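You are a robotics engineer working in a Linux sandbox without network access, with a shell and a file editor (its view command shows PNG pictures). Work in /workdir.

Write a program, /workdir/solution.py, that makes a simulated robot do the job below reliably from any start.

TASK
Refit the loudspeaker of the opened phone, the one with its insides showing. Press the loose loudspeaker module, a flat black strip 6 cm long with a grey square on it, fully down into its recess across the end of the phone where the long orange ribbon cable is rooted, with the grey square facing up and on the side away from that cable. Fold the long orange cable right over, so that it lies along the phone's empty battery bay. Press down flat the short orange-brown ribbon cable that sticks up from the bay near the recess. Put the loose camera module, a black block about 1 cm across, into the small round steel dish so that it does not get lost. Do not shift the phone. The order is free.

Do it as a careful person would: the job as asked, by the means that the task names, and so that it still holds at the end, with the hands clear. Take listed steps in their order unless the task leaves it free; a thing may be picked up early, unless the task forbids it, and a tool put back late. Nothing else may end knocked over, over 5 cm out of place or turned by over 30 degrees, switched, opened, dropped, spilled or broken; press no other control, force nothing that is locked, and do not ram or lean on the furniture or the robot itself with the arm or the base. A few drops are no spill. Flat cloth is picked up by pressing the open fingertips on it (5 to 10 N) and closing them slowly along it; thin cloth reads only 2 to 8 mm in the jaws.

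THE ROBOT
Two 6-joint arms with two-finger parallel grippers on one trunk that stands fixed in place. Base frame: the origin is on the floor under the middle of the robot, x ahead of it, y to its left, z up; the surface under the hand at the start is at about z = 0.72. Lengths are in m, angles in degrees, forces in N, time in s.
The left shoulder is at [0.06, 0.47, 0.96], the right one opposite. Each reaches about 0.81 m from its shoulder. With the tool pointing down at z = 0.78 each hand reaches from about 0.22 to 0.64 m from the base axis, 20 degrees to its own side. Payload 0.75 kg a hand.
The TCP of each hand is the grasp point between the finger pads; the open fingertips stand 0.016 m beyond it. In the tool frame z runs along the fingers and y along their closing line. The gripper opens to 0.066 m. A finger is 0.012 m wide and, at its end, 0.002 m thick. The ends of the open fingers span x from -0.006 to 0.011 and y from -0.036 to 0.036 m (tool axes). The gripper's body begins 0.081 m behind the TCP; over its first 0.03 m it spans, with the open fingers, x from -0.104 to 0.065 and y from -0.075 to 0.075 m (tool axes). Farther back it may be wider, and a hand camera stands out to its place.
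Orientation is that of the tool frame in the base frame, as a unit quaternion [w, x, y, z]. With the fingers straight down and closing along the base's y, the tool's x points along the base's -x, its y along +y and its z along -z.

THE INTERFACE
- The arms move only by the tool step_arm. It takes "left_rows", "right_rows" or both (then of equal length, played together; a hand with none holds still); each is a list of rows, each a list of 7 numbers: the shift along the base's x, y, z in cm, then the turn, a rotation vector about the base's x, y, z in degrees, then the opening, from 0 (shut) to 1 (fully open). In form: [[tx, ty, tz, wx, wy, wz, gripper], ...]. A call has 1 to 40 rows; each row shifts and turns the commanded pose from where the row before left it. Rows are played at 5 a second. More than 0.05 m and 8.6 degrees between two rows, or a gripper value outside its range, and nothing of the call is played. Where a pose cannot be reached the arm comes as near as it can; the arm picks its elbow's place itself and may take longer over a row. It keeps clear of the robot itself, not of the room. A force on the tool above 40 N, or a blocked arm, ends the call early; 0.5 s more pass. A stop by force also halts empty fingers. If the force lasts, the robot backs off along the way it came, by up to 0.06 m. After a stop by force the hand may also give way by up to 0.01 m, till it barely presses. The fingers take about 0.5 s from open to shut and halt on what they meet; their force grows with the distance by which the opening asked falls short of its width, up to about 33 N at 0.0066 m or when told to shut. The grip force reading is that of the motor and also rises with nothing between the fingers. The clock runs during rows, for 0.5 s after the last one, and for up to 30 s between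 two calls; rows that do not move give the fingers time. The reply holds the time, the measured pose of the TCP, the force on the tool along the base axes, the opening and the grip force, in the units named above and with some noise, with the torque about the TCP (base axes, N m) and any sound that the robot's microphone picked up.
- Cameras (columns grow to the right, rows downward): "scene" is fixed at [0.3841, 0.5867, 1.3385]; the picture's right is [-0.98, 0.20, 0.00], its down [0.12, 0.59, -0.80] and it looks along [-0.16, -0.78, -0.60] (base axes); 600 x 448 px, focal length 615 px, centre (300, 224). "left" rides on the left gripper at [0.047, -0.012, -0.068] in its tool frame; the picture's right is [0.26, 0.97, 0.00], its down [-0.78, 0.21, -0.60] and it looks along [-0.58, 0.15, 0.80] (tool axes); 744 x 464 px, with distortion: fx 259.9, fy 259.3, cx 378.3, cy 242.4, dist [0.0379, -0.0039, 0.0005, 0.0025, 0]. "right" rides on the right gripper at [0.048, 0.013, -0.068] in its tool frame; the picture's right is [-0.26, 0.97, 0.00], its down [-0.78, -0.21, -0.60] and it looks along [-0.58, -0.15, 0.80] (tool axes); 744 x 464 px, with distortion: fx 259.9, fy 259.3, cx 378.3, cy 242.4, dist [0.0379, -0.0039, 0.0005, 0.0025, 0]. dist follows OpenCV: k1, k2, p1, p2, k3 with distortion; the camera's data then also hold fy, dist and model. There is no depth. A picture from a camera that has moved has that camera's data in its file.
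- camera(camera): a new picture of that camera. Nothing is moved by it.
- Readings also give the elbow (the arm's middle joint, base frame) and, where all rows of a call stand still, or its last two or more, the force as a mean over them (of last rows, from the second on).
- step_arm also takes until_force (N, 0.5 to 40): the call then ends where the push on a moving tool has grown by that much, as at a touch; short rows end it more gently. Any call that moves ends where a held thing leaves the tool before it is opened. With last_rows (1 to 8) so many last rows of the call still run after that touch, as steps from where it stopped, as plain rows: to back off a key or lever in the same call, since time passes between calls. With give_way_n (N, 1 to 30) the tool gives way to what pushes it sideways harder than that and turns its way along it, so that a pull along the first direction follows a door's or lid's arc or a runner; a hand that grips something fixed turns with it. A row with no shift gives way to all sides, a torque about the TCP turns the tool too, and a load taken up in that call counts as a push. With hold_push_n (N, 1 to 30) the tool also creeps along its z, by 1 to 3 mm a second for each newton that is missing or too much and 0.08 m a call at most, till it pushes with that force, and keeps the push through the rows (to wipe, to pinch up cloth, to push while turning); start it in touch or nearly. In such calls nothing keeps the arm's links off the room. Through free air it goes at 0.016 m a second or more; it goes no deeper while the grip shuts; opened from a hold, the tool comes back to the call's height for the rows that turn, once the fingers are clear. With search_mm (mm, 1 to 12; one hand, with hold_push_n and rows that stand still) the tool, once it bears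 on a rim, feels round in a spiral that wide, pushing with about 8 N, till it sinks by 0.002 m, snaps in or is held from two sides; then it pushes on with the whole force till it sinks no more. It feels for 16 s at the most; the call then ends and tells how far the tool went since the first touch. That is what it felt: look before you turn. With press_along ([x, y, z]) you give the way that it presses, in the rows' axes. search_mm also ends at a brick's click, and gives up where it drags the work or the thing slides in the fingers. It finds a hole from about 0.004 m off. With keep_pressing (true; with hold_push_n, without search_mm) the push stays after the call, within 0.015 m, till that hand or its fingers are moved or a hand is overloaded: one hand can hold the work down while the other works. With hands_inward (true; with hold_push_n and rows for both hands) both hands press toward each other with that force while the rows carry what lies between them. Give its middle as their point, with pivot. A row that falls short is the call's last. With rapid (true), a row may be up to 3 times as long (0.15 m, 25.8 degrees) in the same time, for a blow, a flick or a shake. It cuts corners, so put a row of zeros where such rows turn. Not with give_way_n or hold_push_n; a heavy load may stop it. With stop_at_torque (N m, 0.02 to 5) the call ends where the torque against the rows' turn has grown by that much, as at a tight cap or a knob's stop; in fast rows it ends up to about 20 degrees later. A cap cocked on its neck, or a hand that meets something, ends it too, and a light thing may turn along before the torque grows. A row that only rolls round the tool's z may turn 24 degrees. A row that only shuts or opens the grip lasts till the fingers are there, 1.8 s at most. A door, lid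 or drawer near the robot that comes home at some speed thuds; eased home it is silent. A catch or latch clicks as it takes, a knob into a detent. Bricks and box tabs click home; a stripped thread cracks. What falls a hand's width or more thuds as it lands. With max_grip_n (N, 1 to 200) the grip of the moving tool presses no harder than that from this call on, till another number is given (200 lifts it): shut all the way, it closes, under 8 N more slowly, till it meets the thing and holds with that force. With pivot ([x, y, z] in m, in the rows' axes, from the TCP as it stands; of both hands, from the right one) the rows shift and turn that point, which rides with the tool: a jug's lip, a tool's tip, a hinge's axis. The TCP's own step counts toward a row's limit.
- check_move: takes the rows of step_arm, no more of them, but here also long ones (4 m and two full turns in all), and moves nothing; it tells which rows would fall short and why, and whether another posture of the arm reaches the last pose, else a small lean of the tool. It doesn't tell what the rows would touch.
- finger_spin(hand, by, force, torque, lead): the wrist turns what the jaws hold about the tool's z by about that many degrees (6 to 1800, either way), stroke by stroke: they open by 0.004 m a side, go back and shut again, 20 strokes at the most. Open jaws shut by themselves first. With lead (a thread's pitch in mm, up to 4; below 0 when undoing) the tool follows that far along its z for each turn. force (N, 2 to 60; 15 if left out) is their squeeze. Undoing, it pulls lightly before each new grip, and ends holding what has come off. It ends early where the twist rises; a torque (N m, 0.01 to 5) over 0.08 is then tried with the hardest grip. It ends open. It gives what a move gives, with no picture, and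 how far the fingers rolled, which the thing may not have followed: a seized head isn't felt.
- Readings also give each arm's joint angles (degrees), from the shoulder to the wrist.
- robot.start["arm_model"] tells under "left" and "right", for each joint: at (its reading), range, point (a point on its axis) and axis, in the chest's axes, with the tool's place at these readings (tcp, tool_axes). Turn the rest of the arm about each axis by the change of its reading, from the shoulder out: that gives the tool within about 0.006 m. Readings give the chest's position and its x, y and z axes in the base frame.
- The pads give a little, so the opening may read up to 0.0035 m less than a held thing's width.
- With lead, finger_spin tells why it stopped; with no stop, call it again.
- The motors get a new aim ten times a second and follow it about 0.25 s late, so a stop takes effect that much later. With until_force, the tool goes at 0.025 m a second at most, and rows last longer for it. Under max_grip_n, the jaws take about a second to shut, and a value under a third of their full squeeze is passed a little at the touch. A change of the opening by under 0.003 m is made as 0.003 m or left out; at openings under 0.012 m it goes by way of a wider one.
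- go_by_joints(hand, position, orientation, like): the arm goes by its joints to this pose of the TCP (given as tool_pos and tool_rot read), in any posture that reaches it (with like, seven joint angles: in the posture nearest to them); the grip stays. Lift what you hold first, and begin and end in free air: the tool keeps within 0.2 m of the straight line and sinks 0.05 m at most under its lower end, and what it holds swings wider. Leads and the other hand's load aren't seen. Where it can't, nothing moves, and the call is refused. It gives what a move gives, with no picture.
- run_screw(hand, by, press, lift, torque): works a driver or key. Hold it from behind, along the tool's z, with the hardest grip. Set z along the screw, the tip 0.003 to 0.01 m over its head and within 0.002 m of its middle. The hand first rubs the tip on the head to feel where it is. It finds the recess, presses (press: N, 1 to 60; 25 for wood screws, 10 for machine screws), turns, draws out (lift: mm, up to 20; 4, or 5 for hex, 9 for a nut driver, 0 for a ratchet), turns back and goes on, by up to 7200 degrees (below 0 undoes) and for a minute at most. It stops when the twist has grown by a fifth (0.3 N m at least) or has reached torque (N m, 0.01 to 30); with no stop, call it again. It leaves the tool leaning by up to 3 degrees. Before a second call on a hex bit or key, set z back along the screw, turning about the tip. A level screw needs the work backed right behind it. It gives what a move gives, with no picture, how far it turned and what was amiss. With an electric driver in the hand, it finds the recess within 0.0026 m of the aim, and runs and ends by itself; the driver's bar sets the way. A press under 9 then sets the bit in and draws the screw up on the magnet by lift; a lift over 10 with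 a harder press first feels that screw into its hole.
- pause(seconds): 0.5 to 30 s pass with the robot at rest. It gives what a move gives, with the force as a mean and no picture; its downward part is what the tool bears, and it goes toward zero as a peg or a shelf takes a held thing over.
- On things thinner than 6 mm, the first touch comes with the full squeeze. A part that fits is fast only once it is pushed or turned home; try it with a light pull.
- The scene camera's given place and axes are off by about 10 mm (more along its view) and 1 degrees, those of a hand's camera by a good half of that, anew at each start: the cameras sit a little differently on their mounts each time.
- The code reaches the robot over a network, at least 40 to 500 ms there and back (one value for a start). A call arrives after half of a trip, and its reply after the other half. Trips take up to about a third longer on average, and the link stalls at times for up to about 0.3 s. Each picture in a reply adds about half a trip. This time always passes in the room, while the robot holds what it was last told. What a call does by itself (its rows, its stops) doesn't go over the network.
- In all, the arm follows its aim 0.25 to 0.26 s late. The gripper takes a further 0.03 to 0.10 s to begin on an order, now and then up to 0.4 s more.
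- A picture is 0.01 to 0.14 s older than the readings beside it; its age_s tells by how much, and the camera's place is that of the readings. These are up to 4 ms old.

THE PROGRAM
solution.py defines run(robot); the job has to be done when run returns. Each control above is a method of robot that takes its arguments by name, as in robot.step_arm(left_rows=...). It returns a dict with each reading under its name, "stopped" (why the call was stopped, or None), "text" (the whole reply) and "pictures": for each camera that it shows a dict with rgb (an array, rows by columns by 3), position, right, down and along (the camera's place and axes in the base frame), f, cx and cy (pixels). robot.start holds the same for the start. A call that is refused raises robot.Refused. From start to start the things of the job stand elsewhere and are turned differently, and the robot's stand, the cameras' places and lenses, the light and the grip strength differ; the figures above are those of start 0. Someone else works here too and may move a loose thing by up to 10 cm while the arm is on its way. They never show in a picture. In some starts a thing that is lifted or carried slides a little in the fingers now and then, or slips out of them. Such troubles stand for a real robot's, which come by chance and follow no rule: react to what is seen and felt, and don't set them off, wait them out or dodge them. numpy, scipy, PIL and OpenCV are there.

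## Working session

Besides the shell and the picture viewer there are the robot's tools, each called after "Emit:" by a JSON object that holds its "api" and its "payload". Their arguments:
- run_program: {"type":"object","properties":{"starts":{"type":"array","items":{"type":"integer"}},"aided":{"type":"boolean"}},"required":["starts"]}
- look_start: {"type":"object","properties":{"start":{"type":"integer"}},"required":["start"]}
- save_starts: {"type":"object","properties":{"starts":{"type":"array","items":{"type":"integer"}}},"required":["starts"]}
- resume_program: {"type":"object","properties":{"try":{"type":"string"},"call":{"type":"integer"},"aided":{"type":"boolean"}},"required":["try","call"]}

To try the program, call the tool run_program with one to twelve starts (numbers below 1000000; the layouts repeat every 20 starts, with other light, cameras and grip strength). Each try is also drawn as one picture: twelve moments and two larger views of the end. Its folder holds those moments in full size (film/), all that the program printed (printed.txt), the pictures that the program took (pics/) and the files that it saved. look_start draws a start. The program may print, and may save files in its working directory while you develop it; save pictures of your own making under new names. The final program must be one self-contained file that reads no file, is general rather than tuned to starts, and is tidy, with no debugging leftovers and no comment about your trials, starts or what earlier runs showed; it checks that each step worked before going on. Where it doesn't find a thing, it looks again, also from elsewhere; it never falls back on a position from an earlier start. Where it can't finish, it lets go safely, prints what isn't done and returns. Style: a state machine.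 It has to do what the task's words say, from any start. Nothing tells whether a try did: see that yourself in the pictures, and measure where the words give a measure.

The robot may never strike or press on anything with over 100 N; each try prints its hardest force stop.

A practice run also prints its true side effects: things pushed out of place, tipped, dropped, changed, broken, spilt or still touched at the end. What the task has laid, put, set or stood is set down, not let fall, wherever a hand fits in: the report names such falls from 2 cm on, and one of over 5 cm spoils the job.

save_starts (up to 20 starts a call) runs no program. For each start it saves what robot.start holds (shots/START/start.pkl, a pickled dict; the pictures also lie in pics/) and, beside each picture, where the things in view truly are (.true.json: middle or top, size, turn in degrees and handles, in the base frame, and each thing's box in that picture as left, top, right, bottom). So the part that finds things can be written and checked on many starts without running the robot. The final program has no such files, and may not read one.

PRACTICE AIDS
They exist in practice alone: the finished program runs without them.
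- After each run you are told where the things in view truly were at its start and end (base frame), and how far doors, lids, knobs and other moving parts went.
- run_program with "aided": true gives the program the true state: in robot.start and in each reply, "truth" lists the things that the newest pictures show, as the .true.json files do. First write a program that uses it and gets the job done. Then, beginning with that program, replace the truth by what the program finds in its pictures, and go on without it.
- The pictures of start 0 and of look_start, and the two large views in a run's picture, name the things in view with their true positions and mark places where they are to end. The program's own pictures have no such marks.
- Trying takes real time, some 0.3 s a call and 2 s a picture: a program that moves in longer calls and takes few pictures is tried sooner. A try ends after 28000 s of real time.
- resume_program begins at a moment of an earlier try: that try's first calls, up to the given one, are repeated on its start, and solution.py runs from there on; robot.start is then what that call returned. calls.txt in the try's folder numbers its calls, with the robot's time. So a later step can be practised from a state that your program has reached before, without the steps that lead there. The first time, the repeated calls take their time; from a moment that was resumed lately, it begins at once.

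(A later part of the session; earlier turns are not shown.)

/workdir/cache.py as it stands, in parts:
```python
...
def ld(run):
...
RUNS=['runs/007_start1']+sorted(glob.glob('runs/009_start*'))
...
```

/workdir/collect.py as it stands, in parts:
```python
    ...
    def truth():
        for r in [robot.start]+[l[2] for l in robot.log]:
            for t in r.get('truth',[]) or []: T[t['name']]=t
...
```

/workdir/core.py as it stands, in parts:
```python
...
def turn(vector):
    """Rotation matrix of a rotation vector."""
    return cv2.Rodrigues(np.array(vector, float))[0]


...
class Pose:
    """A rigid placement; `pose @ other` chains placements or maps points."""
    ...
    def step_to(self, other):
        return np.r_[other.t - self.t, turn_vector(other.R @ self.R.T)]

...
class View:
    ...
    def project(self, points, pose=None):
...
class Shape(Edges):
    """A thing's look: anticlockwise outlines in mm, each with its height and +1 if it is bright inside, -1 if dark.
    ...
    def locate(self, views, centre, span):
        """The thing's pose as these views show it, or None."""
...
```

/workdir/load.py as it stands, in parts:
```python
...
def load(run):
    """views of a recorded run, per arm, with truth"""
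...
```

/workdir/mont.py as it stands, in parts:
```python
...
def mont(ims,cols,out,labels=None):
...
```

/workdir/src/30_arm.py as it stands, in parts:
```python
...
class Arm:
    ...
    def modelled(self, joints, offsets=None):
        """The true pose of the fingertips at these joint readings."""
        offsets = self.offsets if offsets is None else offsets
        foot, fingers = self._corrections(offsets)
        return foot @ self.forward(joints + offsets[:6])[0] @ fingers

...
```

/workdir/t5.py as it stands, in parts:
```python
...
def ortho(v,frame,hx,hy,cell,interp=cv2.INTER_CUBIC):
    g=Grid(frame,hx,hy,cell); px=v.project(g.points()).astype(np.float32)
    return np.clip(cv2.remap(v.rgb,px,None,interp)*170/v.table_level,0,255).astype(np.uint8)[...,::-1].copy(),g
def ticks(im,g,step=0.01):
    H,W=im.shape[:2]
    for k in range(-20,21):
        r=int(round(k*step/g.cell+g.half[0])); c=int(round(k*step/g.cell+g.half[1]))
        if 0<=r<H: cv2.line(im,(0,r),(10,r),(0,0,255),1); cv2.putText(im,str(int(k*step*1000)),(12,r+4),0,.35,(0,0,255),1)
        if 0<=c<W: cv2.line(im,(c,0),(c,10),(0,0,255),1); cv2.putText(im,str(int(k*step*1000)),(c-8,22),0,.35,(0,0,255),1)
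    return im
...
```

```bash
cd /workdir && cat cache.py load.py rp.py lg.py t5.py mont.py lay.py
```

```text
from load import *
import os,glob,sys
def ld(run):
    run=run.rstrip('/'); f='/workdir/cache/'+os.path.basename(run)+'.pkl'
    arms,views=load(run)
    if not os.path.exists(f):
        out={}
        t=time.time(); r=calibrate(list(arms.values()),[v for a in arms.values() for v in [v for v in views if v.arm is a][:6]])
        for s,a in arms.items():
            out[s]=(a.mount.R,a.mount.t,a.offsets); print(run,s,np.degrees(a.offsets[:8]).round(2),(a.offsets[8:]*1000).round(1))
        print(r,round(time.time()-t,1))
        pickle.dump(out,open(f,'wb'))
    for s,(R,t,o) in pickle.load(open(f,'rb')).items(): arms[s].mount=Pose(R,t); arms[s].offsets=o
    for v in views: v.pose=v.arm.modelled(v.joints)@v.arm.mount
    return arms,views
RUNS=['runs/007_start1']+sorted(glob.glob('runs/009_start*'))
if __name__=='__main__':
    os.makedirs('cache',exist_ok=True)
    for r in RUNS[int(sys.argv[1])::2]: ld(r)
from core import *
from dev import *
import pickle,time
def load(run):
    """views of a recorded run, per arm, with truth"""
    R=Replay(run); arms={s:Arm(R,s) for s in ('left','right')}
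    views=[]; T={}
    for t in R.start.get('truth',[]) or []: T[t['name']]=t
    for n,(name,kw,r) in enumerate(R.rec):
        T=dict(T)
        for t in r.get('truth',[]) or []: T[t['name']]=t
        if name=='camera':
            if kw['camera']=='scene': continue
            a=arms[kw['camera']]; R.n=n; v=a.photograph(); v.truth=T; v.call=n+1; v.seen={t['name'] for t in r.get('truth',[]) or []}; views.append(v)
        elif 'left_tool_pos' in r:
            for a in arms.values(): a._take(r)
    try:
        for v,t in zip(views,pickle.load(open(run+'/tags.pkl','rb'))): v.tag=t[1]
    except FileNotFoundError: pass
    return arms,views
"""replay a run with its own solution + current core, logging each step_arm: goal/command/reached"""
import sys,pickle,importlib.util,io,contextlib
import core,dev
from core import *
def replay(run,hook=None):
    spec=importlib.util.spec_from_file_location('sol',f'runs/{run}/solution.py'); m=importlib.util.module_from_spec(spec); spec.loader.exec_module(m)
    R=dev.Replay('runs/'+run)
    if hook: hook(R)
    try:
        with contextlib.redirect_stdout(io.StringIO()): m.body(R)
    except (dev.End,Failed) as e: print('end',e)
    return R
if __name__=='__main__':
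    L=[]
    def hook(R):
        f=Arm.follow
        def follow(s,tips,pace=0.02,free=True):
            q0,tr=s.joints.copy(),s.trail.copy(); g=s.joints_for(tips[-1]); c0=s.command.copy()
            f(s,tips,pace,free)
            L.append(dict(n=R.n,side=s.side,q0=q0,goal=g,q=s.joints.copy(),cmd=s.command.copy(),c0=c0,trail=tr,err=s.tip.step_to(tips[-1]),free=free))
        Arm.follow=follow
    replay(sys.argv[1],hook)
    pickle.dump(L,open('v/L.pkl','wb'))
    for l in L:
        if l['n']>=int(sys.argv[2]):
            d=np.degrees
            print(l['n'],'move',d(l['goal']-l['q0']).round(2),'miss',d(l['q']-l['goal']).round(2),'mm',(l['err'][:3]*1000).round(1))
            print('      sag',d(l['trail'][:,0]).round(2),'fr',d(l['trail'][:,1]).round(2))
import pickle,sys,numpy as np
np.set_printoptions(suppress=True,linewidth=200)
run=sys.argv[1]; a,b=int(sys.argv[2]),int(sys.argv[3])
d=pickle.load(open(f'runs/{run}/rec.pkl','rb'))
for i,(n,kw,r) in enumerate(d['log'],1):
    if not a<=i<=b: continue
    if n=='camera': print(i,'camera',kw); continue
    side='left' if 'left_rows' in kw or kw.get('hand')=='left' else 'right'
    print(i,n,side,len(kw.get(side+'_rows',[])),'t',r['time_s'],np.round(np.array(r[side+'_tool_pos'])*1000,1),r[side+'_joint angles'],r[side+'_ft_force'],r[side+'_gripper_width'],r[side+'_grip_force'],r['stopped'] or '')
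from cache import *
from mont import mont
def ortho(v,frame,hx,hy,cell,interp=cv2.INTER_CUBIC):
    g=Grid(frame,hx,hy,cell); px=v.project(g.points()).astype(np.float32)
    return np.clip(cv2.remap(v.rgb,px,None,interp)*170/v.table_level,0,255).astype(np.uint8)[...,::-1].copy(),g
def ticks(im,g,step=0.01):
    H,W=im.shape[:2]
    for k in range(-20,21):
        r=int(round(k*step/g.cell+g.half[0])); c=int(round(k*step/g.cell+g.half[1]))
        if 0<=r<H: cv2.line(im,(0,r),(10,r),(0,0,255),1); cv2.putText(im,str(int(k*step*1000)),(12,r+4),0,.35,(0,0,255),1)
        if 0<=c<W: cv2.line(im,(c,0),(c,10),(0,0,255),1); cv2.putText(im,str(int(k*step*1000)),(c-8,22),0,.35,(0,0,255),1)
    return im
if __name__=='__main__':
  ims=[]
  for r,side in [('runs/007_start1','right'),('runs/009_start2','left'),('runs/009_start12','right')]:
    arms,views=ld(r)
    v=[v for v in views if v.tag=='phone speaker seat' and v.arm.side==side][0]
    s=v.truth['phone speaker seat']['top']
    # phone frame: x across (toward +x), y along (away from the recess); origin at seat centre
    im,g=ortho(v,Pose.flat(s[0],s[1],np.radians(-2),0.7215)@Pose(t=(0,0.06,0)),0.045,0.085,0.00017); ims.append(ticks(im,g))
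  mont(ims,1,'v/m.png')
import sys,cv2,numpy as np
def mont(ims,cols,out,labels=None):
    h=max(i.shape[0] for i in ims); w=max(i.shape[1] for i in ims)
    rows=(len(ims)+cols-1)//cols
    M=np.zeros((rows*h,cols*w,3),np.uint8)
    for k,i in enumerate(ims):
        if i.ndim==2: i=cv2.cvtColor(i,cv2.COLOR_GRAY2BGR)
        i=np.ascontiguousarray(i)
        if labels: cv2.putText(i,str(labels[k]),(4,16),0,0.5,(0,255,255),1)
        M[k//cols*h:k//cols*h+i.shape[0],k%cols*w:k%cols*w+i.shape[1]]=i
    cv2.imwrite(out,M)
if __name__=='__main__':
    cols=int(sys.argv[1]); fs=sys.argv[2:]
    mont([cv2.imread(f) for f in fs],cols,'/workdir/v/m.png',[f.split('/')[-1] for f in fs])
import json,glob
def truth(s):
    T={}
    for f in sorted(glob.glob(f'/workdir/shots/{s}/pics/*.true.json')):
        for t in json.load(open(f))['things']: T.setdefault(t['name'],t)
    return T
if __name__=='__main__':
  names=set()
  for s in range(20):
    T=truth(s); names|=set(T)
    g=lambda n:(T[n]['centre'][:2],T[n].get('yaw')) if n in T else None
    print(s,'ph',g('opened phone'),'spk',g('old loudspeaker module'),'mod',g('front camera module'),'dish',g('steel screw dish')[0],'bat',g('old phone battery'))
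  print(names)
```

```bash
cd /workdir
python3 lay.py; ls runs/017_start7/pics | tail -40; python3 - <<'E'
import pickle
d=pickle.load(open('runs/017_start7/rec.pkl','rb'))
print([k for k in d['start']])
print(d['log'][170][2]['text'])
E
```

```text
0 ph None spk ([0.437, 0.05], -90.0) mod ([0.499, 0.002], -49.0) dish [0.471, -0.061] bat ([0.358, -0.116], -136.0)
1 ph ([0.346, 0.033], -92.0) spk ([0.487, 0.05], -90.0) mod ([0.427, 0.03], -126.0) dish [0.546, -0.02] bat ([0.408, -0.116], -136.0)
2 ph ([0.396, 0.083], -92.0) spk ([0.537, 0.1], -90.0) mod ([0.556, 0.136], 135.0) dish [0.544, -0.03] bat ([0.458, -0.066], -136.0)
3 ph None spk ([0.487, -0.05], -90.0) mod ([0.532, -0.003], -30.0) dish [0.523, -0.245] bat None
4 ph None spk ([0.437, 0.15], -90.0) mod ([0.432, 0.029], -114.0) dish [0.505, 0.014] bat ([0.358, -0.016], -136.0)
5 ph None spk ([0.437, 0.05], -90.0) mod ([0.498, 0.033], -122.0) dish [0.518, -0.062] bat ([0.358, -0.116], -136.0)
6 ph None spk ([0.437, 0.05], -90.0) mod ([0.481, -0.086], -17.0) dish [0.532, 0.048] bat None
7 ph ([0.346, 0.033], -92.0) spk ([0.487, 0.05], -90.0) mod ([0.415, 0.019], 119.0) dish [0.524, -0.124] bat None
8 ph None spk ([0.437, 0.15], -90.0) mod ([0.37, 0.223], -48.0) dish [0.512, 0.058] bat ([0.358, -0.016], -136.0)
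9 ph None spk ([0.487, 0.15], -90.0) mod ([0.505, 0.085], 143.0) dish [0.546, 0.026] bat None
10 ph None spk ([0.487, 0.0], -90.0) mod ([0.463, 0.077], -9.0) dish [0.527, -0.136] bat None
11 ph None spk ([0.487, 0.0], -90.0) mod ([0.473, 0.073], 47.0) dish [0.589, -0.099] bat ([0.408, -0.166], -136.0)
12 ph None spk ([0.437, 0.1], -90.0) mod ([0.405, 0.081], 10.0) dish [0.466, -0.075] bat ([0.358, -0.066], -136.0)
13 ph None spk ([0.437, 0.05], -90.0) mod ([0.471, -0.079], 130.0) dish [0.556, -0.092] bat None
14 ph None spk ([0.437, -0.05], -90.0) mod ([0.47, 0.001], 80.0) dish [0.54, -0.061] bat None
15 ph None spk ([0.487, 0.05], -90.0) mod ([0.544, 0.063], 142.0) dish [0.57, -0.016] bat None
16 ph None spk ([0.437, 0.0], -90.0) mod ([0.45, -0.117], -178.0) dish [0.536, -0.136] bat None
17 ph None spk ([0.437, 0.05], -90.0) mod ([0.446, 0.028], 100.0) dish [0.472, -0.133] bat ([0.358, -0.116], -136.0)
18 ph None spk ([0.487, 0.1], -90.0) mod ([0.472, -0.075], 90.0) dish [0.568, -0.048] bat None
19 ph ([0.396, -0.067], -92.0) spk ([0.537, -0.05], -90.0) mod ([0.522, -0.015], -98.0) dish [0.549, -0.111] bat None
{'white pry card', 'wide cable plug', 'navy tin lid', 'new phone battery lead', 'opened phone', 'wide cable middle', 'old phone battery lead', 'navy tip cleaner tin', 'ports drawer', 'old phone battery pull tab', 'wide orange flat cable', 'front camera module', 'small parts cabinet', 'scrap drawer', 'precision screwdriver', 'swivel cap', 'phone speaker seat', 'ribbed pry tool', 'short brown flat cable', 'fine tweezer leaf', 'steel screw dish', 'solder paste box', 'brackets drawer', 'perforated tweezer leaf', 'perforated tweezers', 'old loudspeaker module', 'wipes box', 'fine tweezers', 'blue flux box', 'sim eject pin', 'old phone battery'}
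041_right.json
041_right.png
056_left.json
056_left.png
078_left.json
078_left.png
091_left.json
091_left.png
094_left.json
094_left.png
104_left.json
104_left.png
107_left.json
107_left.png
110_left.json
110_left.png
120_left.json
120_left.png
130_left.json
130_left.png
132_left.json
132_left.png
135_left.json
135_left.png
139_left.json
139_left.png
154_left.json
154_left.png
165_left.json
165_left.png
179_left.json
179_left.png
191_left.json
191_left.png
206_left.json
206_left.png
220_left.json
220_left.png
233_left.json
233_left.png
['stopped', 'text', 'time_s', 'left_tool_pos', 'left_tool_rot', 'left_ft_force', 'left_ft_torque', 'left_gripper_width', 'left_grip_force', 'left_joint angles', 'left_elbow', 'right_tool_pos', 'right_tool_rot', 'right_ft_force', 'right_ft_torque', 'right_gripper_width', 'right_grip_force', 'right_joint angles', 'right_elbow', 'chest position', 'chest axes', 'truth', 'pictures', 'arm_model']
time_s: 327.9
left_tool_pos: [0.3409, -0.0261, 0.7434]
left_tool_rot: [0.02, 0.724, -0.69, 0.003]
left_ft_force: [3.1, -5.3, 27.9]
left_mean force: [3.57, -6.64, 28.05]
left_ft_torque: [0.14, 0.11, -0.01]
left_gripper_width: 0.0
left_grip_force: 0.0
left_joint angles: [59.8, 60.0, 0.0, 52.6, 2.3, 66.3, 151.7]
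left_elbow: [0.2059, 0.2201, 1.058]
right_tool_pos: [0.3572, -0.3332, 1.0205]
right_tool_rot: [0.001, 0.046, 0.999, -0.02]
right_ft_force: [-0.5, 0.3, 0.1]
right_mean force: [0.0, 0.22, 0.25]
right_ft_torque: [0.0, -0.03, 0.02]
right_gripper_width: 0.0659
right_grip_force: 0.1
right_joint angles: [25.9, -4.8, 0.0, 103.2, -2.0, 82.7, 31.5]
right_elbow: [0.0909, -0.4548, 1.2638]
left joints allow a turn about the tool's z of: [320.0, -20.0]
chest position: [-0.0002, 0.0001, 0.96]
chest axes: [[1.0, 0.0, 0.0003], [0.0, 1.0, 0.0], [-0.0003, 0.0, 1.0]]
```

View /workdir/runs/017_start7/film.png

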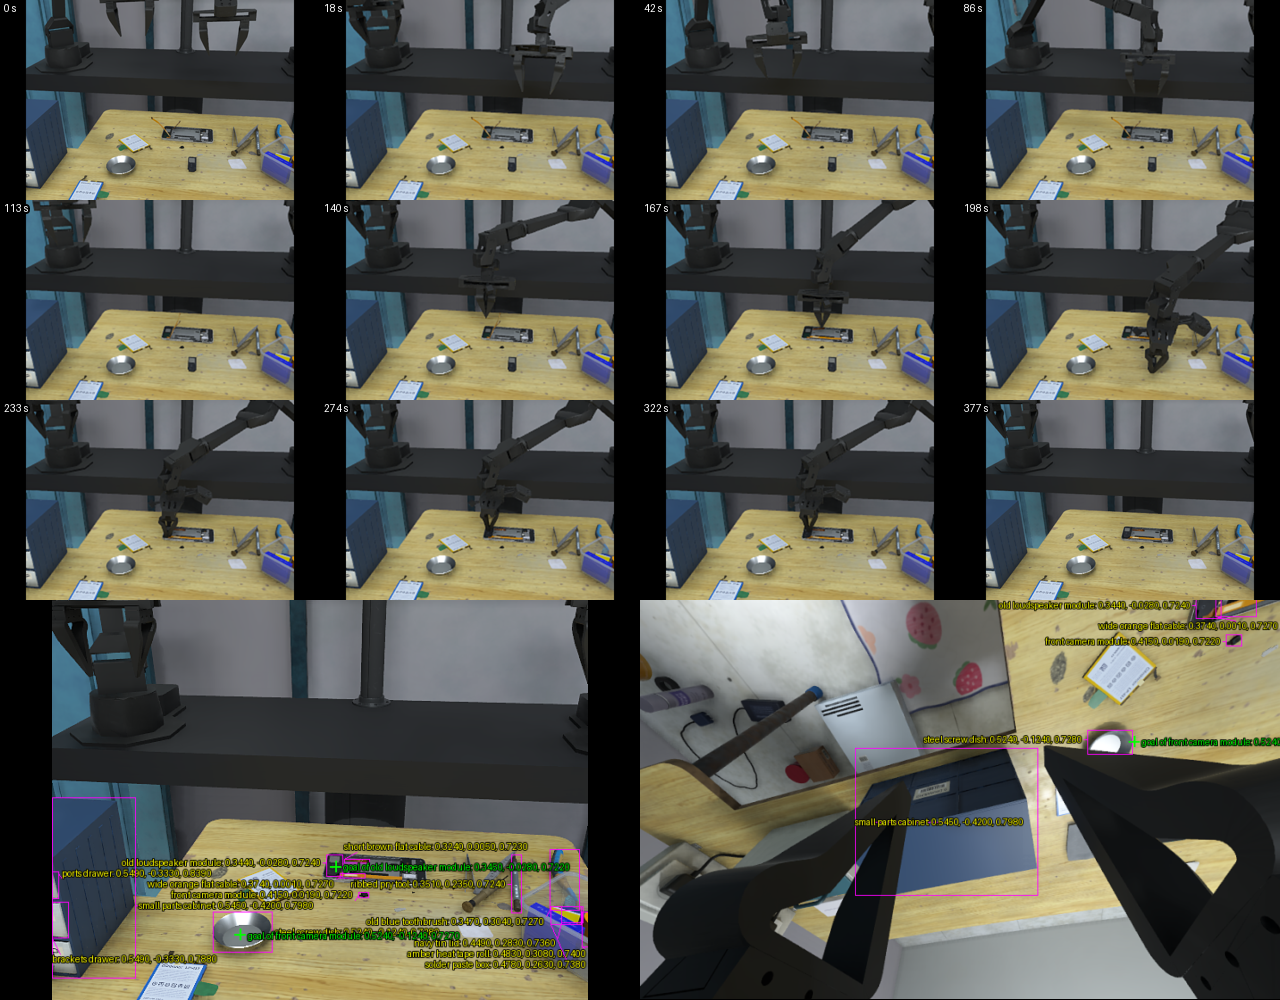

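```bash
cd /workdir && python3 - <<'E'
import pickle
for run in ('014_start7','015_start7','016_start7','017_start7'):
    d=pickle.load(open(f'runs/{run}/rec.pkl','rb'))
    last=None
    for i,(n,kw,r) in enumerate(d['log'],1):
        for t in r.get('truth') or []:
            if t['name']=='old loudspeaker module':
                v=(t['centre'][2],t['foot_top_z'],t['tilt'])
                if v!=last and t['centre'][0]<0.36 and t['centre'][2]<0.728: print(run,i,t['centre'],t['yaw'],v)
                last=v
    print({l for n,kw,r in d['log'] for l in r['text'].split('\n') if 'sound' in l or 'click' in l or 'hear' in l})
E
ls runs/012_start1/pics | grep png; tail -22 runs/012_start1/printed.txt
```

```text
014_start7 101 [0.341, -0.025, 0.726] -92.0 (0.726, [0.722, 0.73], 11)
014_start7 111 [0.341, -0.025, 0.726] -92.0 (0.726, [0.722, 0.729], 9)
014_start7 115 [0.341, -0.026, 0.724] -92.0 (0.724, [0.722, 0.726], 0)
set()
set()
set()
017_start7 99 [0.341, -0.026, 0.725] -90.0 (0.725, [0.722, 0.728], 3)
017_start7 100 [0.34, -0.024, 0.725] -90.0 (0.725, [0.722, 0.729], 3)
017_start7 101 [0.34, -0.025, 0.726] -90.0 (0.726, [0.722, 0.729], 3)
017_start7 102 [0.341, -0.026, 0.726] -90.0 (0.726, [0.723, 0.729], 3)
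017_start7 104 [0.341, -0.025, 0.725] -90.0 (0.725, [0.722, 0.728], 3)
017_start7 105 [0.34, -0.025, 0.727] -90.0 (0.727, [0.724, 0.73], 3)
017_start7 107 [0.34, -0.025, 0.724] -90.0 (0.724, [0.722, 0.726], 0)
set()
000_left.png
000_right.png
000_scene.png
006_left.png
009_left.png
012_left.png
014_left.png
016_left.png
019_left.png
025_right.png
028_right.png
031_right.png
033_right.png
035_right.png
038_right.png
041_right.png
053_right.png
062_left.png
076_left.png
080_left.png
089_left.png
096_right.png
100_right.png
106_right.png
109_right.png
113_right.png
  File "<frozen runpy>", line 203, in _run_module_as_main
  File "<frozen runpy>", line 88, in _run_code
  File "solution.py", line 6, in run
    try: body(R)
         ~~~~^^^
  File "solution.py", line 13, in body
    J.move_module()
    ~~~~~~~~~~~~~^^
  File "/workdir/core.py", line 964, in move_module
    arm.go(drop.moved(Z * 0.02), 0.01, 2 * MM)
    ~~~~~~^^^^^^^^^^^^^^^^^^^^^^^^^^^^^^^^^^^^
  File "/workdir/core.py", line 678, in go
    self.follow([tip], pace)
    ~~~~~~~~~~~^^^^^^^^^^^^^
  File "/workdir/core.py", line 671, in follow
    self._play(commands + [commands[-1]] * 2 + [eased])
    ~~~~~~~~~~^^^^^^^^^^^^^^^^^^^^^^^^^^^^^^^^^^^^^^^^^
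  File "/workdir/core.py", line 633, in _play
    raise Failed(f"the {self.side} arm was stopped: {self.reply['stopped']}")
core.Failed: the right arm was stopped: stopped in row 4 (right hand): the held thing left the tool; the commanded pose is now the measured one
```

```bash
cd /workdir && python3 mont.py 2 runs/012_start1/pics/{100,106,109,113}_right.png && ls runs/012_start1/film
```

```text
00_0s.png
01_10s.png
02_23s.png
03_46s.png
04_73s.png
05_90s.png
06_105s.png
07_123s.png
08_142s.png
09_170s.png
10_193s.png
11_213s.png
```

View /workdir/v/m.png

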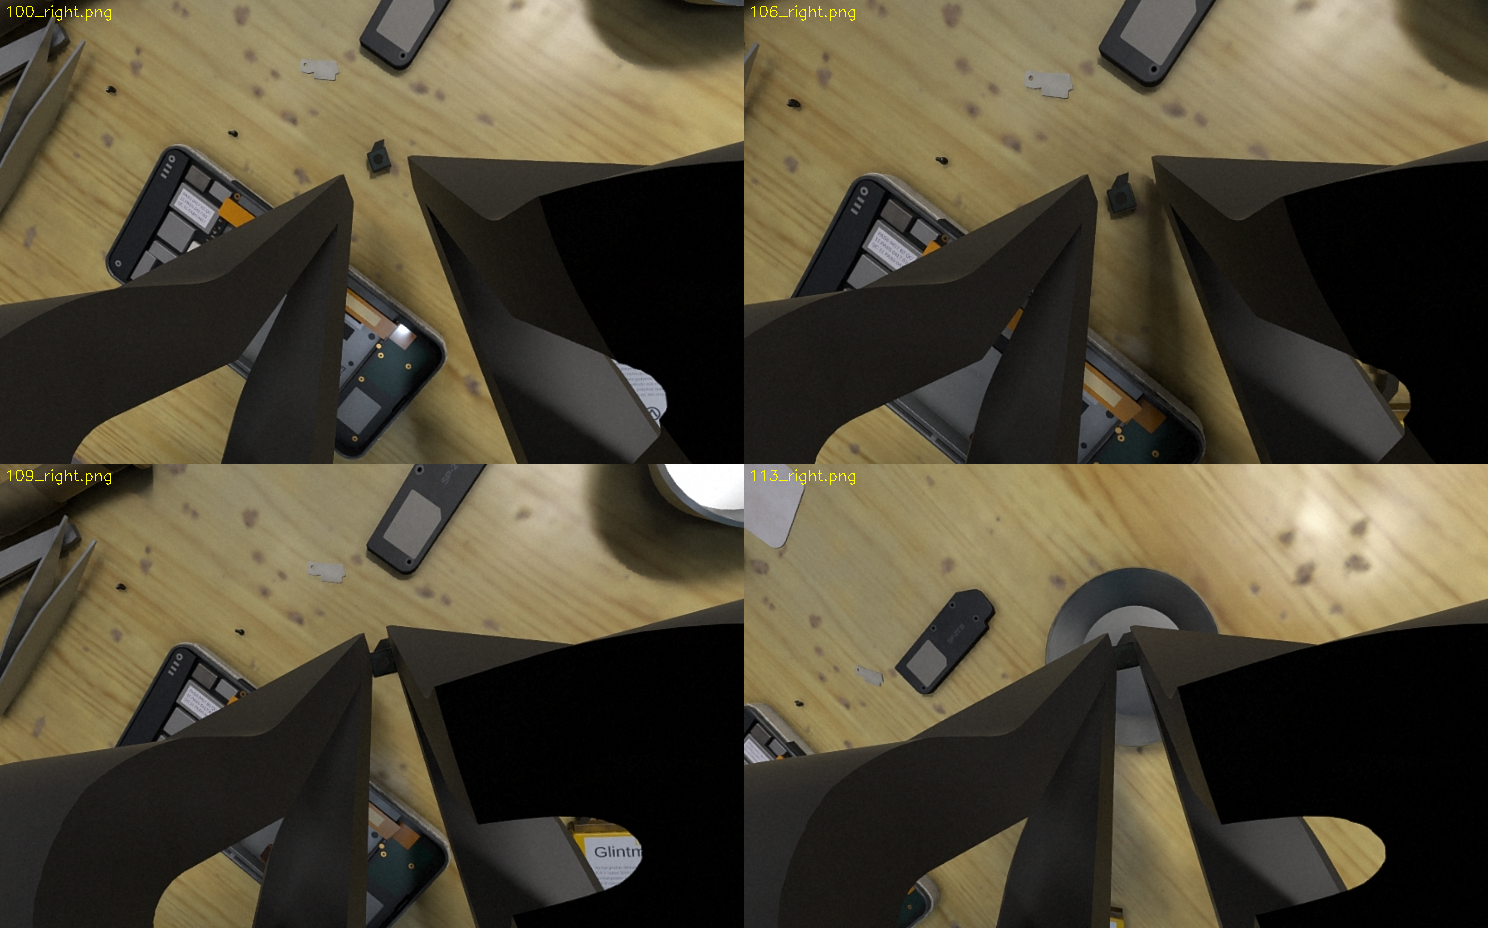

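```bash
cd /workdir && cat > t20.py <<'E'
from t5 import *
ims=[];lab=[]
def add(v,run):
    s=v.truth['phone speaker seat']['top']
    ph=PHONE.locate([v],(s[0],s[1]+0.06,TABLE),(0.1,0.14))
    if ph is None: print('no phone',run,v.call); return
    im,g=ortho(v,ph@Pose(t=(0,0,0.005))@Pose(turn(Z*np.pi/2)),0.02,0.042,0.00017); ims.append(im); lab.append(f'{run[5:]} {v.call}')
for r in ['runs/009_start2','runs/009_start12','runs/009_start4','runs/009_start19']:
    arms,views=ld(r)
    add([v for v in views if v.tag=='phone speaker seat'][0],r)
for r,calls in [('runs/017_start7',None),('runs/014_start7',None)]:
    arms,views=ld(r)
    print([v.call for v in views])
    for v in views:
        if (r[7]=='7' and v.call in (88,97,108,113,116,175)) or (r[7]=='4' and v.call>=100): add(v,r)
mont(ims,3,'v/m.png',lab)
E
python3 t20.py
```

```text
no phone runs/009_start19 23
runs/017_start7 left [-0.04 -0.13  0.86 -1.89  0.15 -2.28  0.31 -0.26] [-0.1 -1.3  1.6  0.3 -0.5 -0.5]
runs/017_start7 right [-0.06  0.02  0.36  2.34 -2.   -5.34 -0.06 -0.23] [ 0.1  1.3  2.5 -0.9 -0.9  0.1]
(np.float64(0.1982976126765827), [137, 117, 165, 183, 181, 60]) 14.9
[5, 7, 9, 11, 13, 15, 20, 22, 24, 26, 28, 30, 32, 43, 61, 72, 74, 83, 86, 88, 97, 106, 108, 111, 114, 128, 138, 151, 162, 176, 189, 201]
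[5, 7, 9, 11, 13, 15, 20, 22, 24, 26, 28, 30, 32, 43, 52, 66, 68, 77, 80, 83, 84, 91, 92, 99, 100, 102, 104, 106]
```

View /workdir/v/m.png

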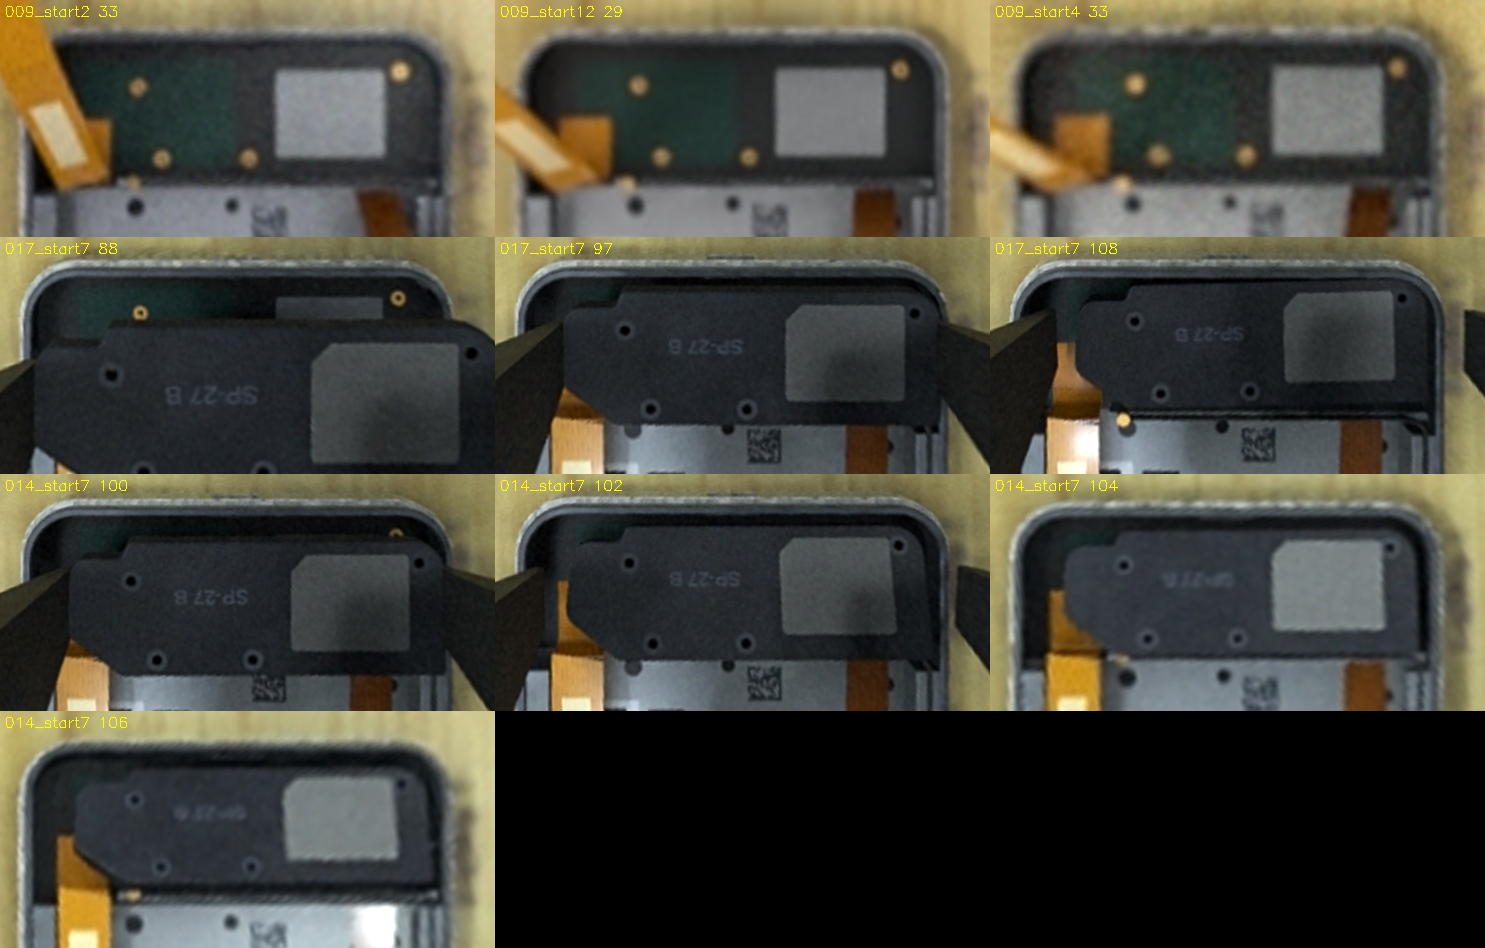

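```bash
cd /workdir && cat > t21.py <<'E'
from t5 import *
BODY=Shape("phone",PHONE.outlines[1:],cell=2*MM,turns=120,contrast=0.35)
for r in RUNS+['runs/017_start7','runs/014_start7']:
    arms,views=ld(r)
    sv=[v for a in arms.values() for v in [v for v in views if v.arm is a][:6]]
    a=PHONE.locate(sv,BENCH,BENCH_SPAN); b=BODY.locate(sv,BENCH,BENCH_SPAN)
    out=[r[5:],(a.step_to(b)[:2]*1000).round(1) if b else None]
    for v in views:
        if v in sv: continue
        if np.linalg.norm(v.arm.modelled(v.joints).t[:2]-(a@(0,0.02,0))[:2])>0.07: continue
        p,vi,ag=PHONE.fit(v,a,LYING); q,vi2,ag2=BODY.fit(v,a,LYING)
        out.append(f'\n    {v.call} {(a.step_to(p)[:3]*1000).round(1)} {vi:.2f} {ag:.2f} | {(a.step_to(q)[:3]*1000).round(1)} {vi2:.2f} {ag2:.2f}')
    print(*out)
E
python3 t21.py
```

```text
007_start1 [ 0. -0.] 
    33 [-0.3  0.5 -0.1] 0.98 1.00 | [-0.2  0.4 -0. ] 0.97 1.00 
    62 [-0.   0.5  0.2] 1.00 0.98 | [0.  0.3 0.4] 1.00 0.99
009_start0 [ 0.1 -0.1] 
    29 [ 0.6 -0.4  0.8] 0.94 0.97 | [ 0.6 -0.3  0.7] 0.93 0.97 
    57 [ 0.7  0.4 -0. ] 1.00 0.99 | [ 0.8  0.3 -0. ] 1.00 0.98
009_start10 [-0.2  0.6] 
    29 [-0.2  1.1  0.3] 0.82 1.00 | [-0.2  1.1  0.3] 0.80 1.00 
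    58 [-0.1  1.   0.2] 0.96 0.95 | [-0.   0.8  0.5] 0.96 0.96
009_start11 [ 0.1 -0.1] 
    29 [-0.1 -0.5 -0.2] 0.91 0.98 | [-0.1 -0.6 -0. ] 0.90 0.99 
    58 [-0.6 -0.5  0.1] 1.00 0.98 | [-0.6 -0.6  0.2] 1.00 0.99
009_start12 [-0.3 -0.5] 
    29 [-0.2 -0.1 -0.2] 0.89 0.99 | [-0.2 -0.2 -0.1] 0.87 0.99 
    51 [ 0.7  0.1 -0. ] 0.87 1.00 | [ 0.8  0.  -0. ] 0.86 1.00
009_start17 [ 0. -0.] 
    29 [ 0.6 -0.6 -0.1] 0.95 0.98 | [ 0.6 -0.6 -0. ] 0.94 0.97 
    57 [ 0.3  0.3 -0.6] 0.83 1.00 | [ 0.3  0.3 -0.6] 0.81 1.00
009_start19 [ 0.  -0.1] 
    23 [-0.1  0.2  0.2] 0.39 0.95 | [-0.2  0.3  0.2] 0.31 0.95 
    57 [ 0.5  0.8 -0.1] 1.00 0.96 | [0.5 0.7 0. ] 1.00 0.95
009_start2 [ 0. -0.] 
    33 [0.1 1.1 0.3] 1.00 0.99 | [0.2 1.1 0.3] 1.00 0.99 
    56 [0.2 0.8 0.1] 0.83 0.99 | [0.2 0.8 0. ] 0.81 1.00
009_start3 [ 0. -0.] 
    23 [-0.3  0.3  0.2] 0.34 0.99 | [-0.4  0.4  0.1] 0.26 1.00 
    51 [-0.2  0.9  0.4] 1.00 0.99 | [-0.2  0.9  0.4] 1.00 0.98
009_start4 [ 0.2 -0.1] 
    33 [ 1.   0.9 -0.2] 0.91 0.96 | [ 1.1  0.7 -0.1] 0.90 0.96 
    61 [0.2 0.3 0.4] 1.00 0.96 | [0.2 0.2 0.5] 1.00 0.97
009_start8 [ 0.1 -0. ] 
    33 [1.  1.1 0.1] 0.76 0.98 | [1.  1.1 0. ] 0.73 0.98 
    51 [0.6 0.7 0.5] 1.00 0.95 | [0.6 0.5 0.6] 1.00 0.96
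017_start7 [-0.4  1.2] 
    32 [-0.1  1.   0. ] 1.00 0.99 | [-0.1  1.   0. ] 1.00 0.99 
    43 [-0.6  0.7  0.2] 1.00 1.00 | [-0.5  0.7  0.2] 1.00 1.00 
    61 [-0.5  1.   0.1] 1.00 0.94 | [-0.5  1.   0.1] 1.00 0.94 
    88 [0.2 0.5 1.4] 1.00 0.79 | [0.2 0.5 1.4] 1.00 0.86 
    97 [0.2 0.5 1.4] 0.98 0.80 | [0.2 0.5 1.4] 0.97 0.90 
    106 [ 0.3 -0.5  0.6] 0.98 0.42 | [ 0.3 -0.5  0.6] 0.98 0.49 
    108 [ 0.2 -0.6  0.5] 1.00 0.44 | [ 0.2 -0.6  0.5] 1.00 0.49 
    111 [-0.1 -0.6  0.2] 1.00 0.50 | [-0.1 -0.6  0.3] 1.00 0.56 
    114 [ 0.3 -0.3  0.5] 1.00 0.48 | [ 0.3 -0.3  0.5] 1.00 0.54 
    128 [-0.8  0.1 -0.3] 1.00 0.44 | [-0.8  1.5 -0.5] 1.00 0.44 
    138 [ 0.3 -0.5  0.6] 1.00 0.47 | [ 0.3 -0.5  0.6] 1.00 0.53 
    151 [1.7 1.6 1.3] 1.00 0.78 | [1.8 1.6 1.3] 1.00 0.90 
    162 [1.6 1.6 1.3] 1.00 0.79 | [1.7 1.5 1.2] 1.00 0.89 
    176 [2.  1.  1.3] 1.00 0.81 | [2.1 1.  1.2] 1.00 0.90 
    189 [2.2 0.8 1.2] 1.00 0.82 | [2.3 0.7 1.2] 1.00 0.90 
    201 [3.2 0.2 1.8] 1.00 0.75 | [3.7 0.3 1.3] 1.00 0.90
014_start7 [-0. -0.] 
    32 [-0.4  1.1 -0.1] 1.00 0.98 | [-0.4  1.1 -0.1] 1.00 0.98 
    43 [-0.5  1.1  0.2] 1.00 0.99 | [-0.4  1.1  0.2] 1.00 0.99 
    52 [-0.7  1.5 -0. ] 1.00 0.95 | [-0.7  1.5 -0. ] 1.00 0.95 
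    83 [-0.9  2.8  1.1] 1.00 0.70 | [-0.8  3.3  0.9] 1.00 0.77 
    84 [-1.   0.5  0.9] 1.00 0.49 | [-1.1  1.4  1.6] 1.00 0.73 
    91 [-1.1  1.   1.7] 0.98 0.69 | [-1.1  1.3  1.7] 0.98 0.78 
    92 [-1.   3.3  1. ] 0.98 0.70 | [-0.9  3.8  0.7] 0.98 0.80 
    99 [-1.1 -0.6  0.7] 0.98 0.44 | [-1.1 -0.6  0.7] 0.98 0.49 
    100 [-1.5 -0.5  2.4] 0.98 0.64 | [-1.1  3.7  0.9] 0.98 0.78 
    102 [-1.2 -0.3  0.5] 1.00 0.45 | [-1.2 -0.3  0.5] 1.00 0.51 
    104 [-1.3 -0.6  0.1] 1.00 0.53 | [-1.3 -0.6  0. ] 1.00 0.59 
    106 [-1.8  0.3 -0. ] 1.00 0.54 | [-1.8  1.6 -0.3] 1.00 0.58
```

```bash
cd /workdir && cat > t22.py <<'E'
from t5 import *
arms,views=ld('runs/017_start7')
v=[v for v in views if v.call==97][0]
s=v.truth['phone speaker seat']['top']
ph=PHONE.locate([v],(s[0],s[1]+0.06,TABLE),(0.1,0.14))
im=np.clip(v.rgb*200/v.table_level,0,255).astype(np.uint8)[...,::-1]
im=cv2.resize(im,None,fx=2,fy=2,interpolation=cv2.INTER_CUBIC)
for p in v.project(ph@PHONE.points): cv2.circle(im,tuple(np.round(p*2+0.5).astype(int)),1,(0,0,255),-1)
cv2.imwrite('v/m.png',im)
print((ph.inv()@v.pose.t*1000).round())
E
python3 t22.py
```

```text
[ 12. -37.  85.]
```

View /workdir/v/m.png

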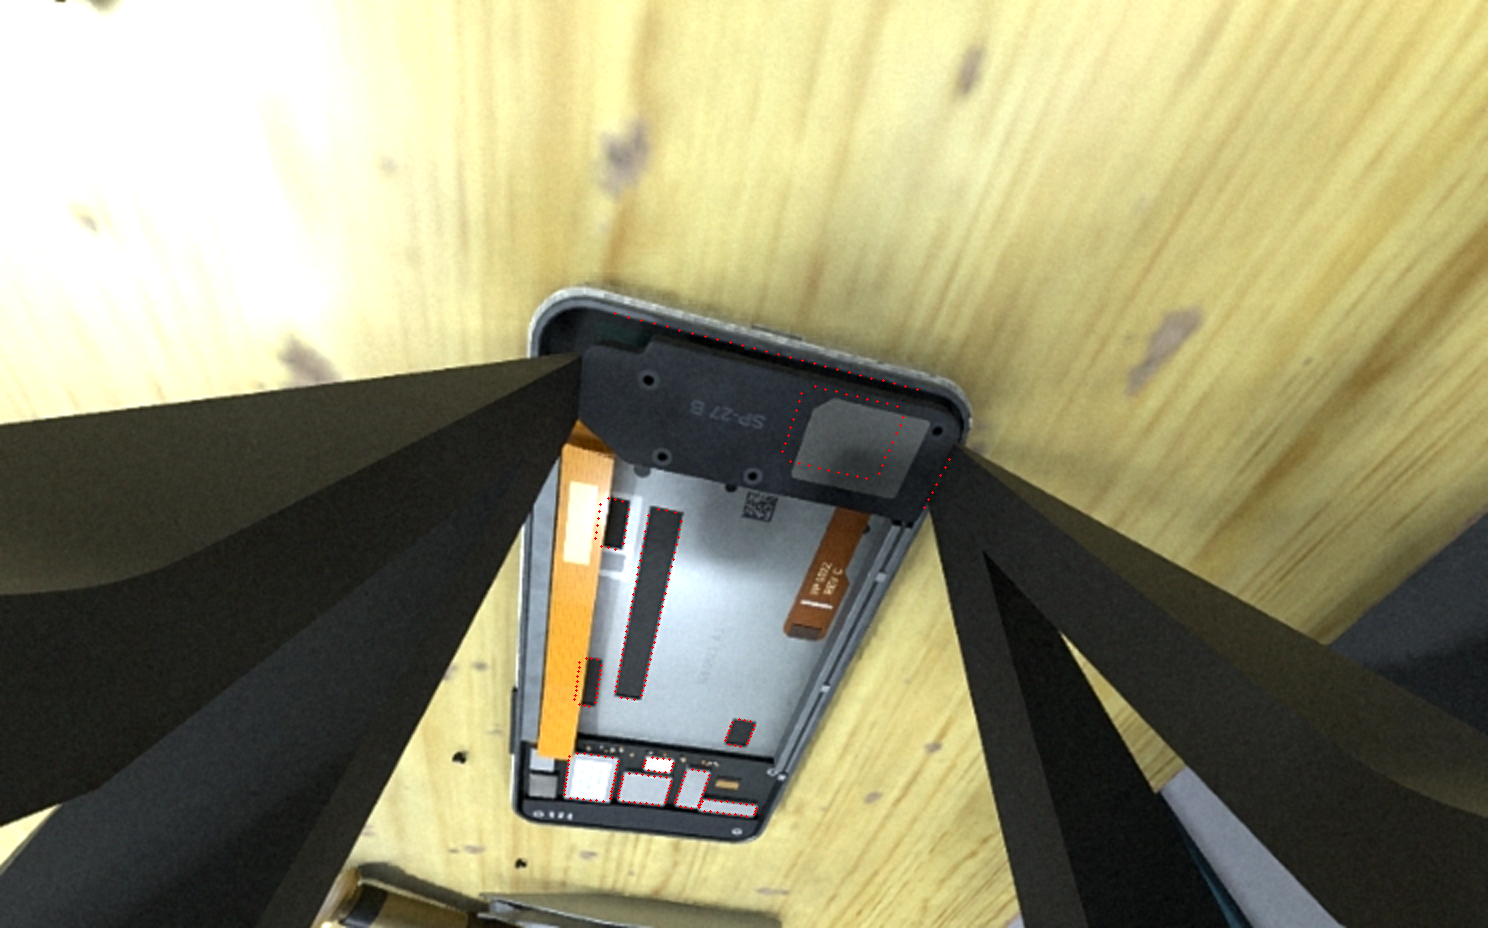

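```bash
cd /workdir && cat t19.py; cat > t23.py <<'E'
from t5 import *
arms,views=ld('runs/017_start7')
ims=[]
for c,z in ((108,1.5),(176,1.5)):
    v=[v for v in views if v.call==c][0]
    s=v.truth['phone speaker seat']['top']
    ph=PHONE.locate([v],(s[0],s[1]+0.06,TABLE),(0.1,0.14)); print((ph.inv()@v.pose.t*1000).round())
    im,g=ortho(v,ph@Pose(t=(0,0.025,z*MM)),0.04,0.02,0.0001); ims.append(ticks(im,g,0.005))
arms,views=ld('runs/009_start2')
v=[v for v in views if v.tag=='phone speaker seat'][0]
s=v.truth['phone speaker seat']['top']
ph=PHONE.locate([v],(s[0],s[1]+0.06,TABLE),(0.1,0.14)); print((ph.inv()@v.pose.t*1000).round())
im,g=ortho(v,ph@Pose(t=(0,0.0,1.5*MM)),0.04,0.02,0.0001); ims.append(ticks(im,g,0.005))
mont(ims,3,'v/m.png')
E
python3 t23.py
```

```text
from cache import *
import glob
FREE=[4*MM,4*MM,0.3*MM,0.0015,0.0015,0.15]
out=[(np.array(c,float),h,i) for c,h,i in PHONE.outlines[:10]]
out+=[(np.array(c,float),h,i) for c,h,i in [([(-24,-13.3),(28,-13.3)],7,-1),([(-33,9),(-33,-5)],7,-1),([(36.5,-5),(36.5,9)],7,-1),([(-16,11.6),(17,11.6)],4,1)]]
f='cache/t19.pkl'
if not os.path.exists(f):
  data=[]
  for r in RUNS+['runs/011_start1','runs/012_start1','runs/014_start7']:
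    arms,views=ld(r)
    for v in views:
        s=v.truth['phone speaker seat']['top']; t=np.array([s[0],s[1],TABLE])
        if v.detail(t)<1.1: continue
        P=PHONE.search([v],t,(0.16,0.16),1)
        if not P or np.linalg.norm(P[0][0].t-t)>0.012: continue
        p,vis,q=PHONE.fit(v,P[0][0],LYING)
        if vis>0.7 and q>0.6:
            v.clear_=v.clear().astype(np.uint8); v.img=PHONE.image(v).astype(np.float16)
            for k in ('rgb','red','yellow','wood','light','tan','grey'): delattr(v,k)
            v.arm=None; v.run=r; data.append([v,p])
  pickle.dump(data,open(f,'wb'))
data=pickle.load(open(f,'rb')); print(len(data))
View.clear=lambda v,m=2: v.clear_.astype(np.float32)
Shape.image=lambda s,v: v.img.astype(np.float32)
sh=PHONE
def edges(c): return list(zip(c,np.roll(c,-1,0) if len(c)>2 else c[1:]))
for it in range(4):
    S=Shape('x',[(c.tolist(),h,i) for c,h,i in out],sh.cell,1,sh.contrast)
    idx=[];oid=[];e=0
    for k,(c,h,i) in enumerate(out):
        for a,b in edges(c):
            n=max(2,round(np.linalg.norm((b*MM-a*MM))/sh.cell)); idx+=[e]*n; oid+=[k]*n; e+=1
    idx=np.array(idx);oid=np.array(oid); A=[];B=[];Q=[];O=[];FV=np.zeros((len(out),2))
    for d in data:
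        v=d[0]; p,vis,q=S.fit(v,Pose.flat(*d[1].t[:2],d[1].yaw),FREE,1*MM); d[1]=p; Q.append(q)
        cam=p.inv()@v.pose; mis,found,visb=S.find(v,S.image(v),cam,2,0.2*S.contrast,v.clear()); r=mis(cam); base=S.points.copy()
        for k in range(len(out)): FV[k]+=found[oid==k].sum(),visb[oid==k].sum()
        S.points=base+1e-5*S.brighter; jn=(mis(cam)-r)/1e-2
        S.points=base+1e-5*Z; jz=(mis(cam)-r)/1e-2; S.points=base
        J=np.zeros((len(r),e+len(out))); J[np.arange(len(r)),idx[found]]=jn; J[np.arange(len(r)),e+oid[found]]=jz
        w=1/np.sqrt(1+(r/0.4)**2); J=J*w[:,None]
        Jp=np.stack([(mis(p.moved(1e-6*u).inv()@v.pose)-r)/1e-6 for u in np.eye(6)],1)*w[:,None]
        M=np.eye(len(r))-Jp@np.linalg.solve(Jp.T@Jp+np.diag((0.3/np.array(FREE))**2),Jp.T)
        A.append(M@J); B.append(M@(r*w)); O.append(np.c_[oid[found],r])
    A=np.vstack(A);B=np.concatenate(B);O=np.vstack(O); prior=np.ones(A.shape[1]); prior[:40]=1e6; prior[e:e+10]=1e6
    x=-np.linalg.solve(A.T@A+np.diag(prior),A.T@B)
    print(it,'rms',np.sqrt((B**2).mean()).round(3),'q',np.mean(Q).round(3),np.min(Q).round(2)); e0=0; new=[]
    for k,(c,h,i) in enumerate(out):
        E=edges(c); n=len(E); N=np.array([i*np.cross(Z,np.r_[unit(b-a),0])[:2] for a,b in E]); D=(N*c[:n]).sum(1)+x[e0:e0+n]
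        c2=c+N[0]*x[e0] if n==1 else np.array([np.linalg.solve(N[[j-1,j]].T@N[[j-1,j]]+0.02*np.eye(2),N[[j-1,j]].T@D[[j-1,j]]+0.02*c[j]) for j in range(n)])
        e0+=n; new.append((c2,h+x[e+k],i))
    out=new
for k,(c,h,i) in enumerate(out):
    print(('box',c[[0,1],0].round(1).tolist(),c[[1,2],1].round(1).tolist()) if len(c)==4 else c.round(1).tolist(),round(h,2),i,'found',(FV[k,0]/FV[k,1]).round(2),'mad px',np.median(np.abs(O[O[:,0]==k,1])).round(2))
[ 15. -40.  80.]
[ 11. -39. 104.]
[ 29.  10. 197.]
```

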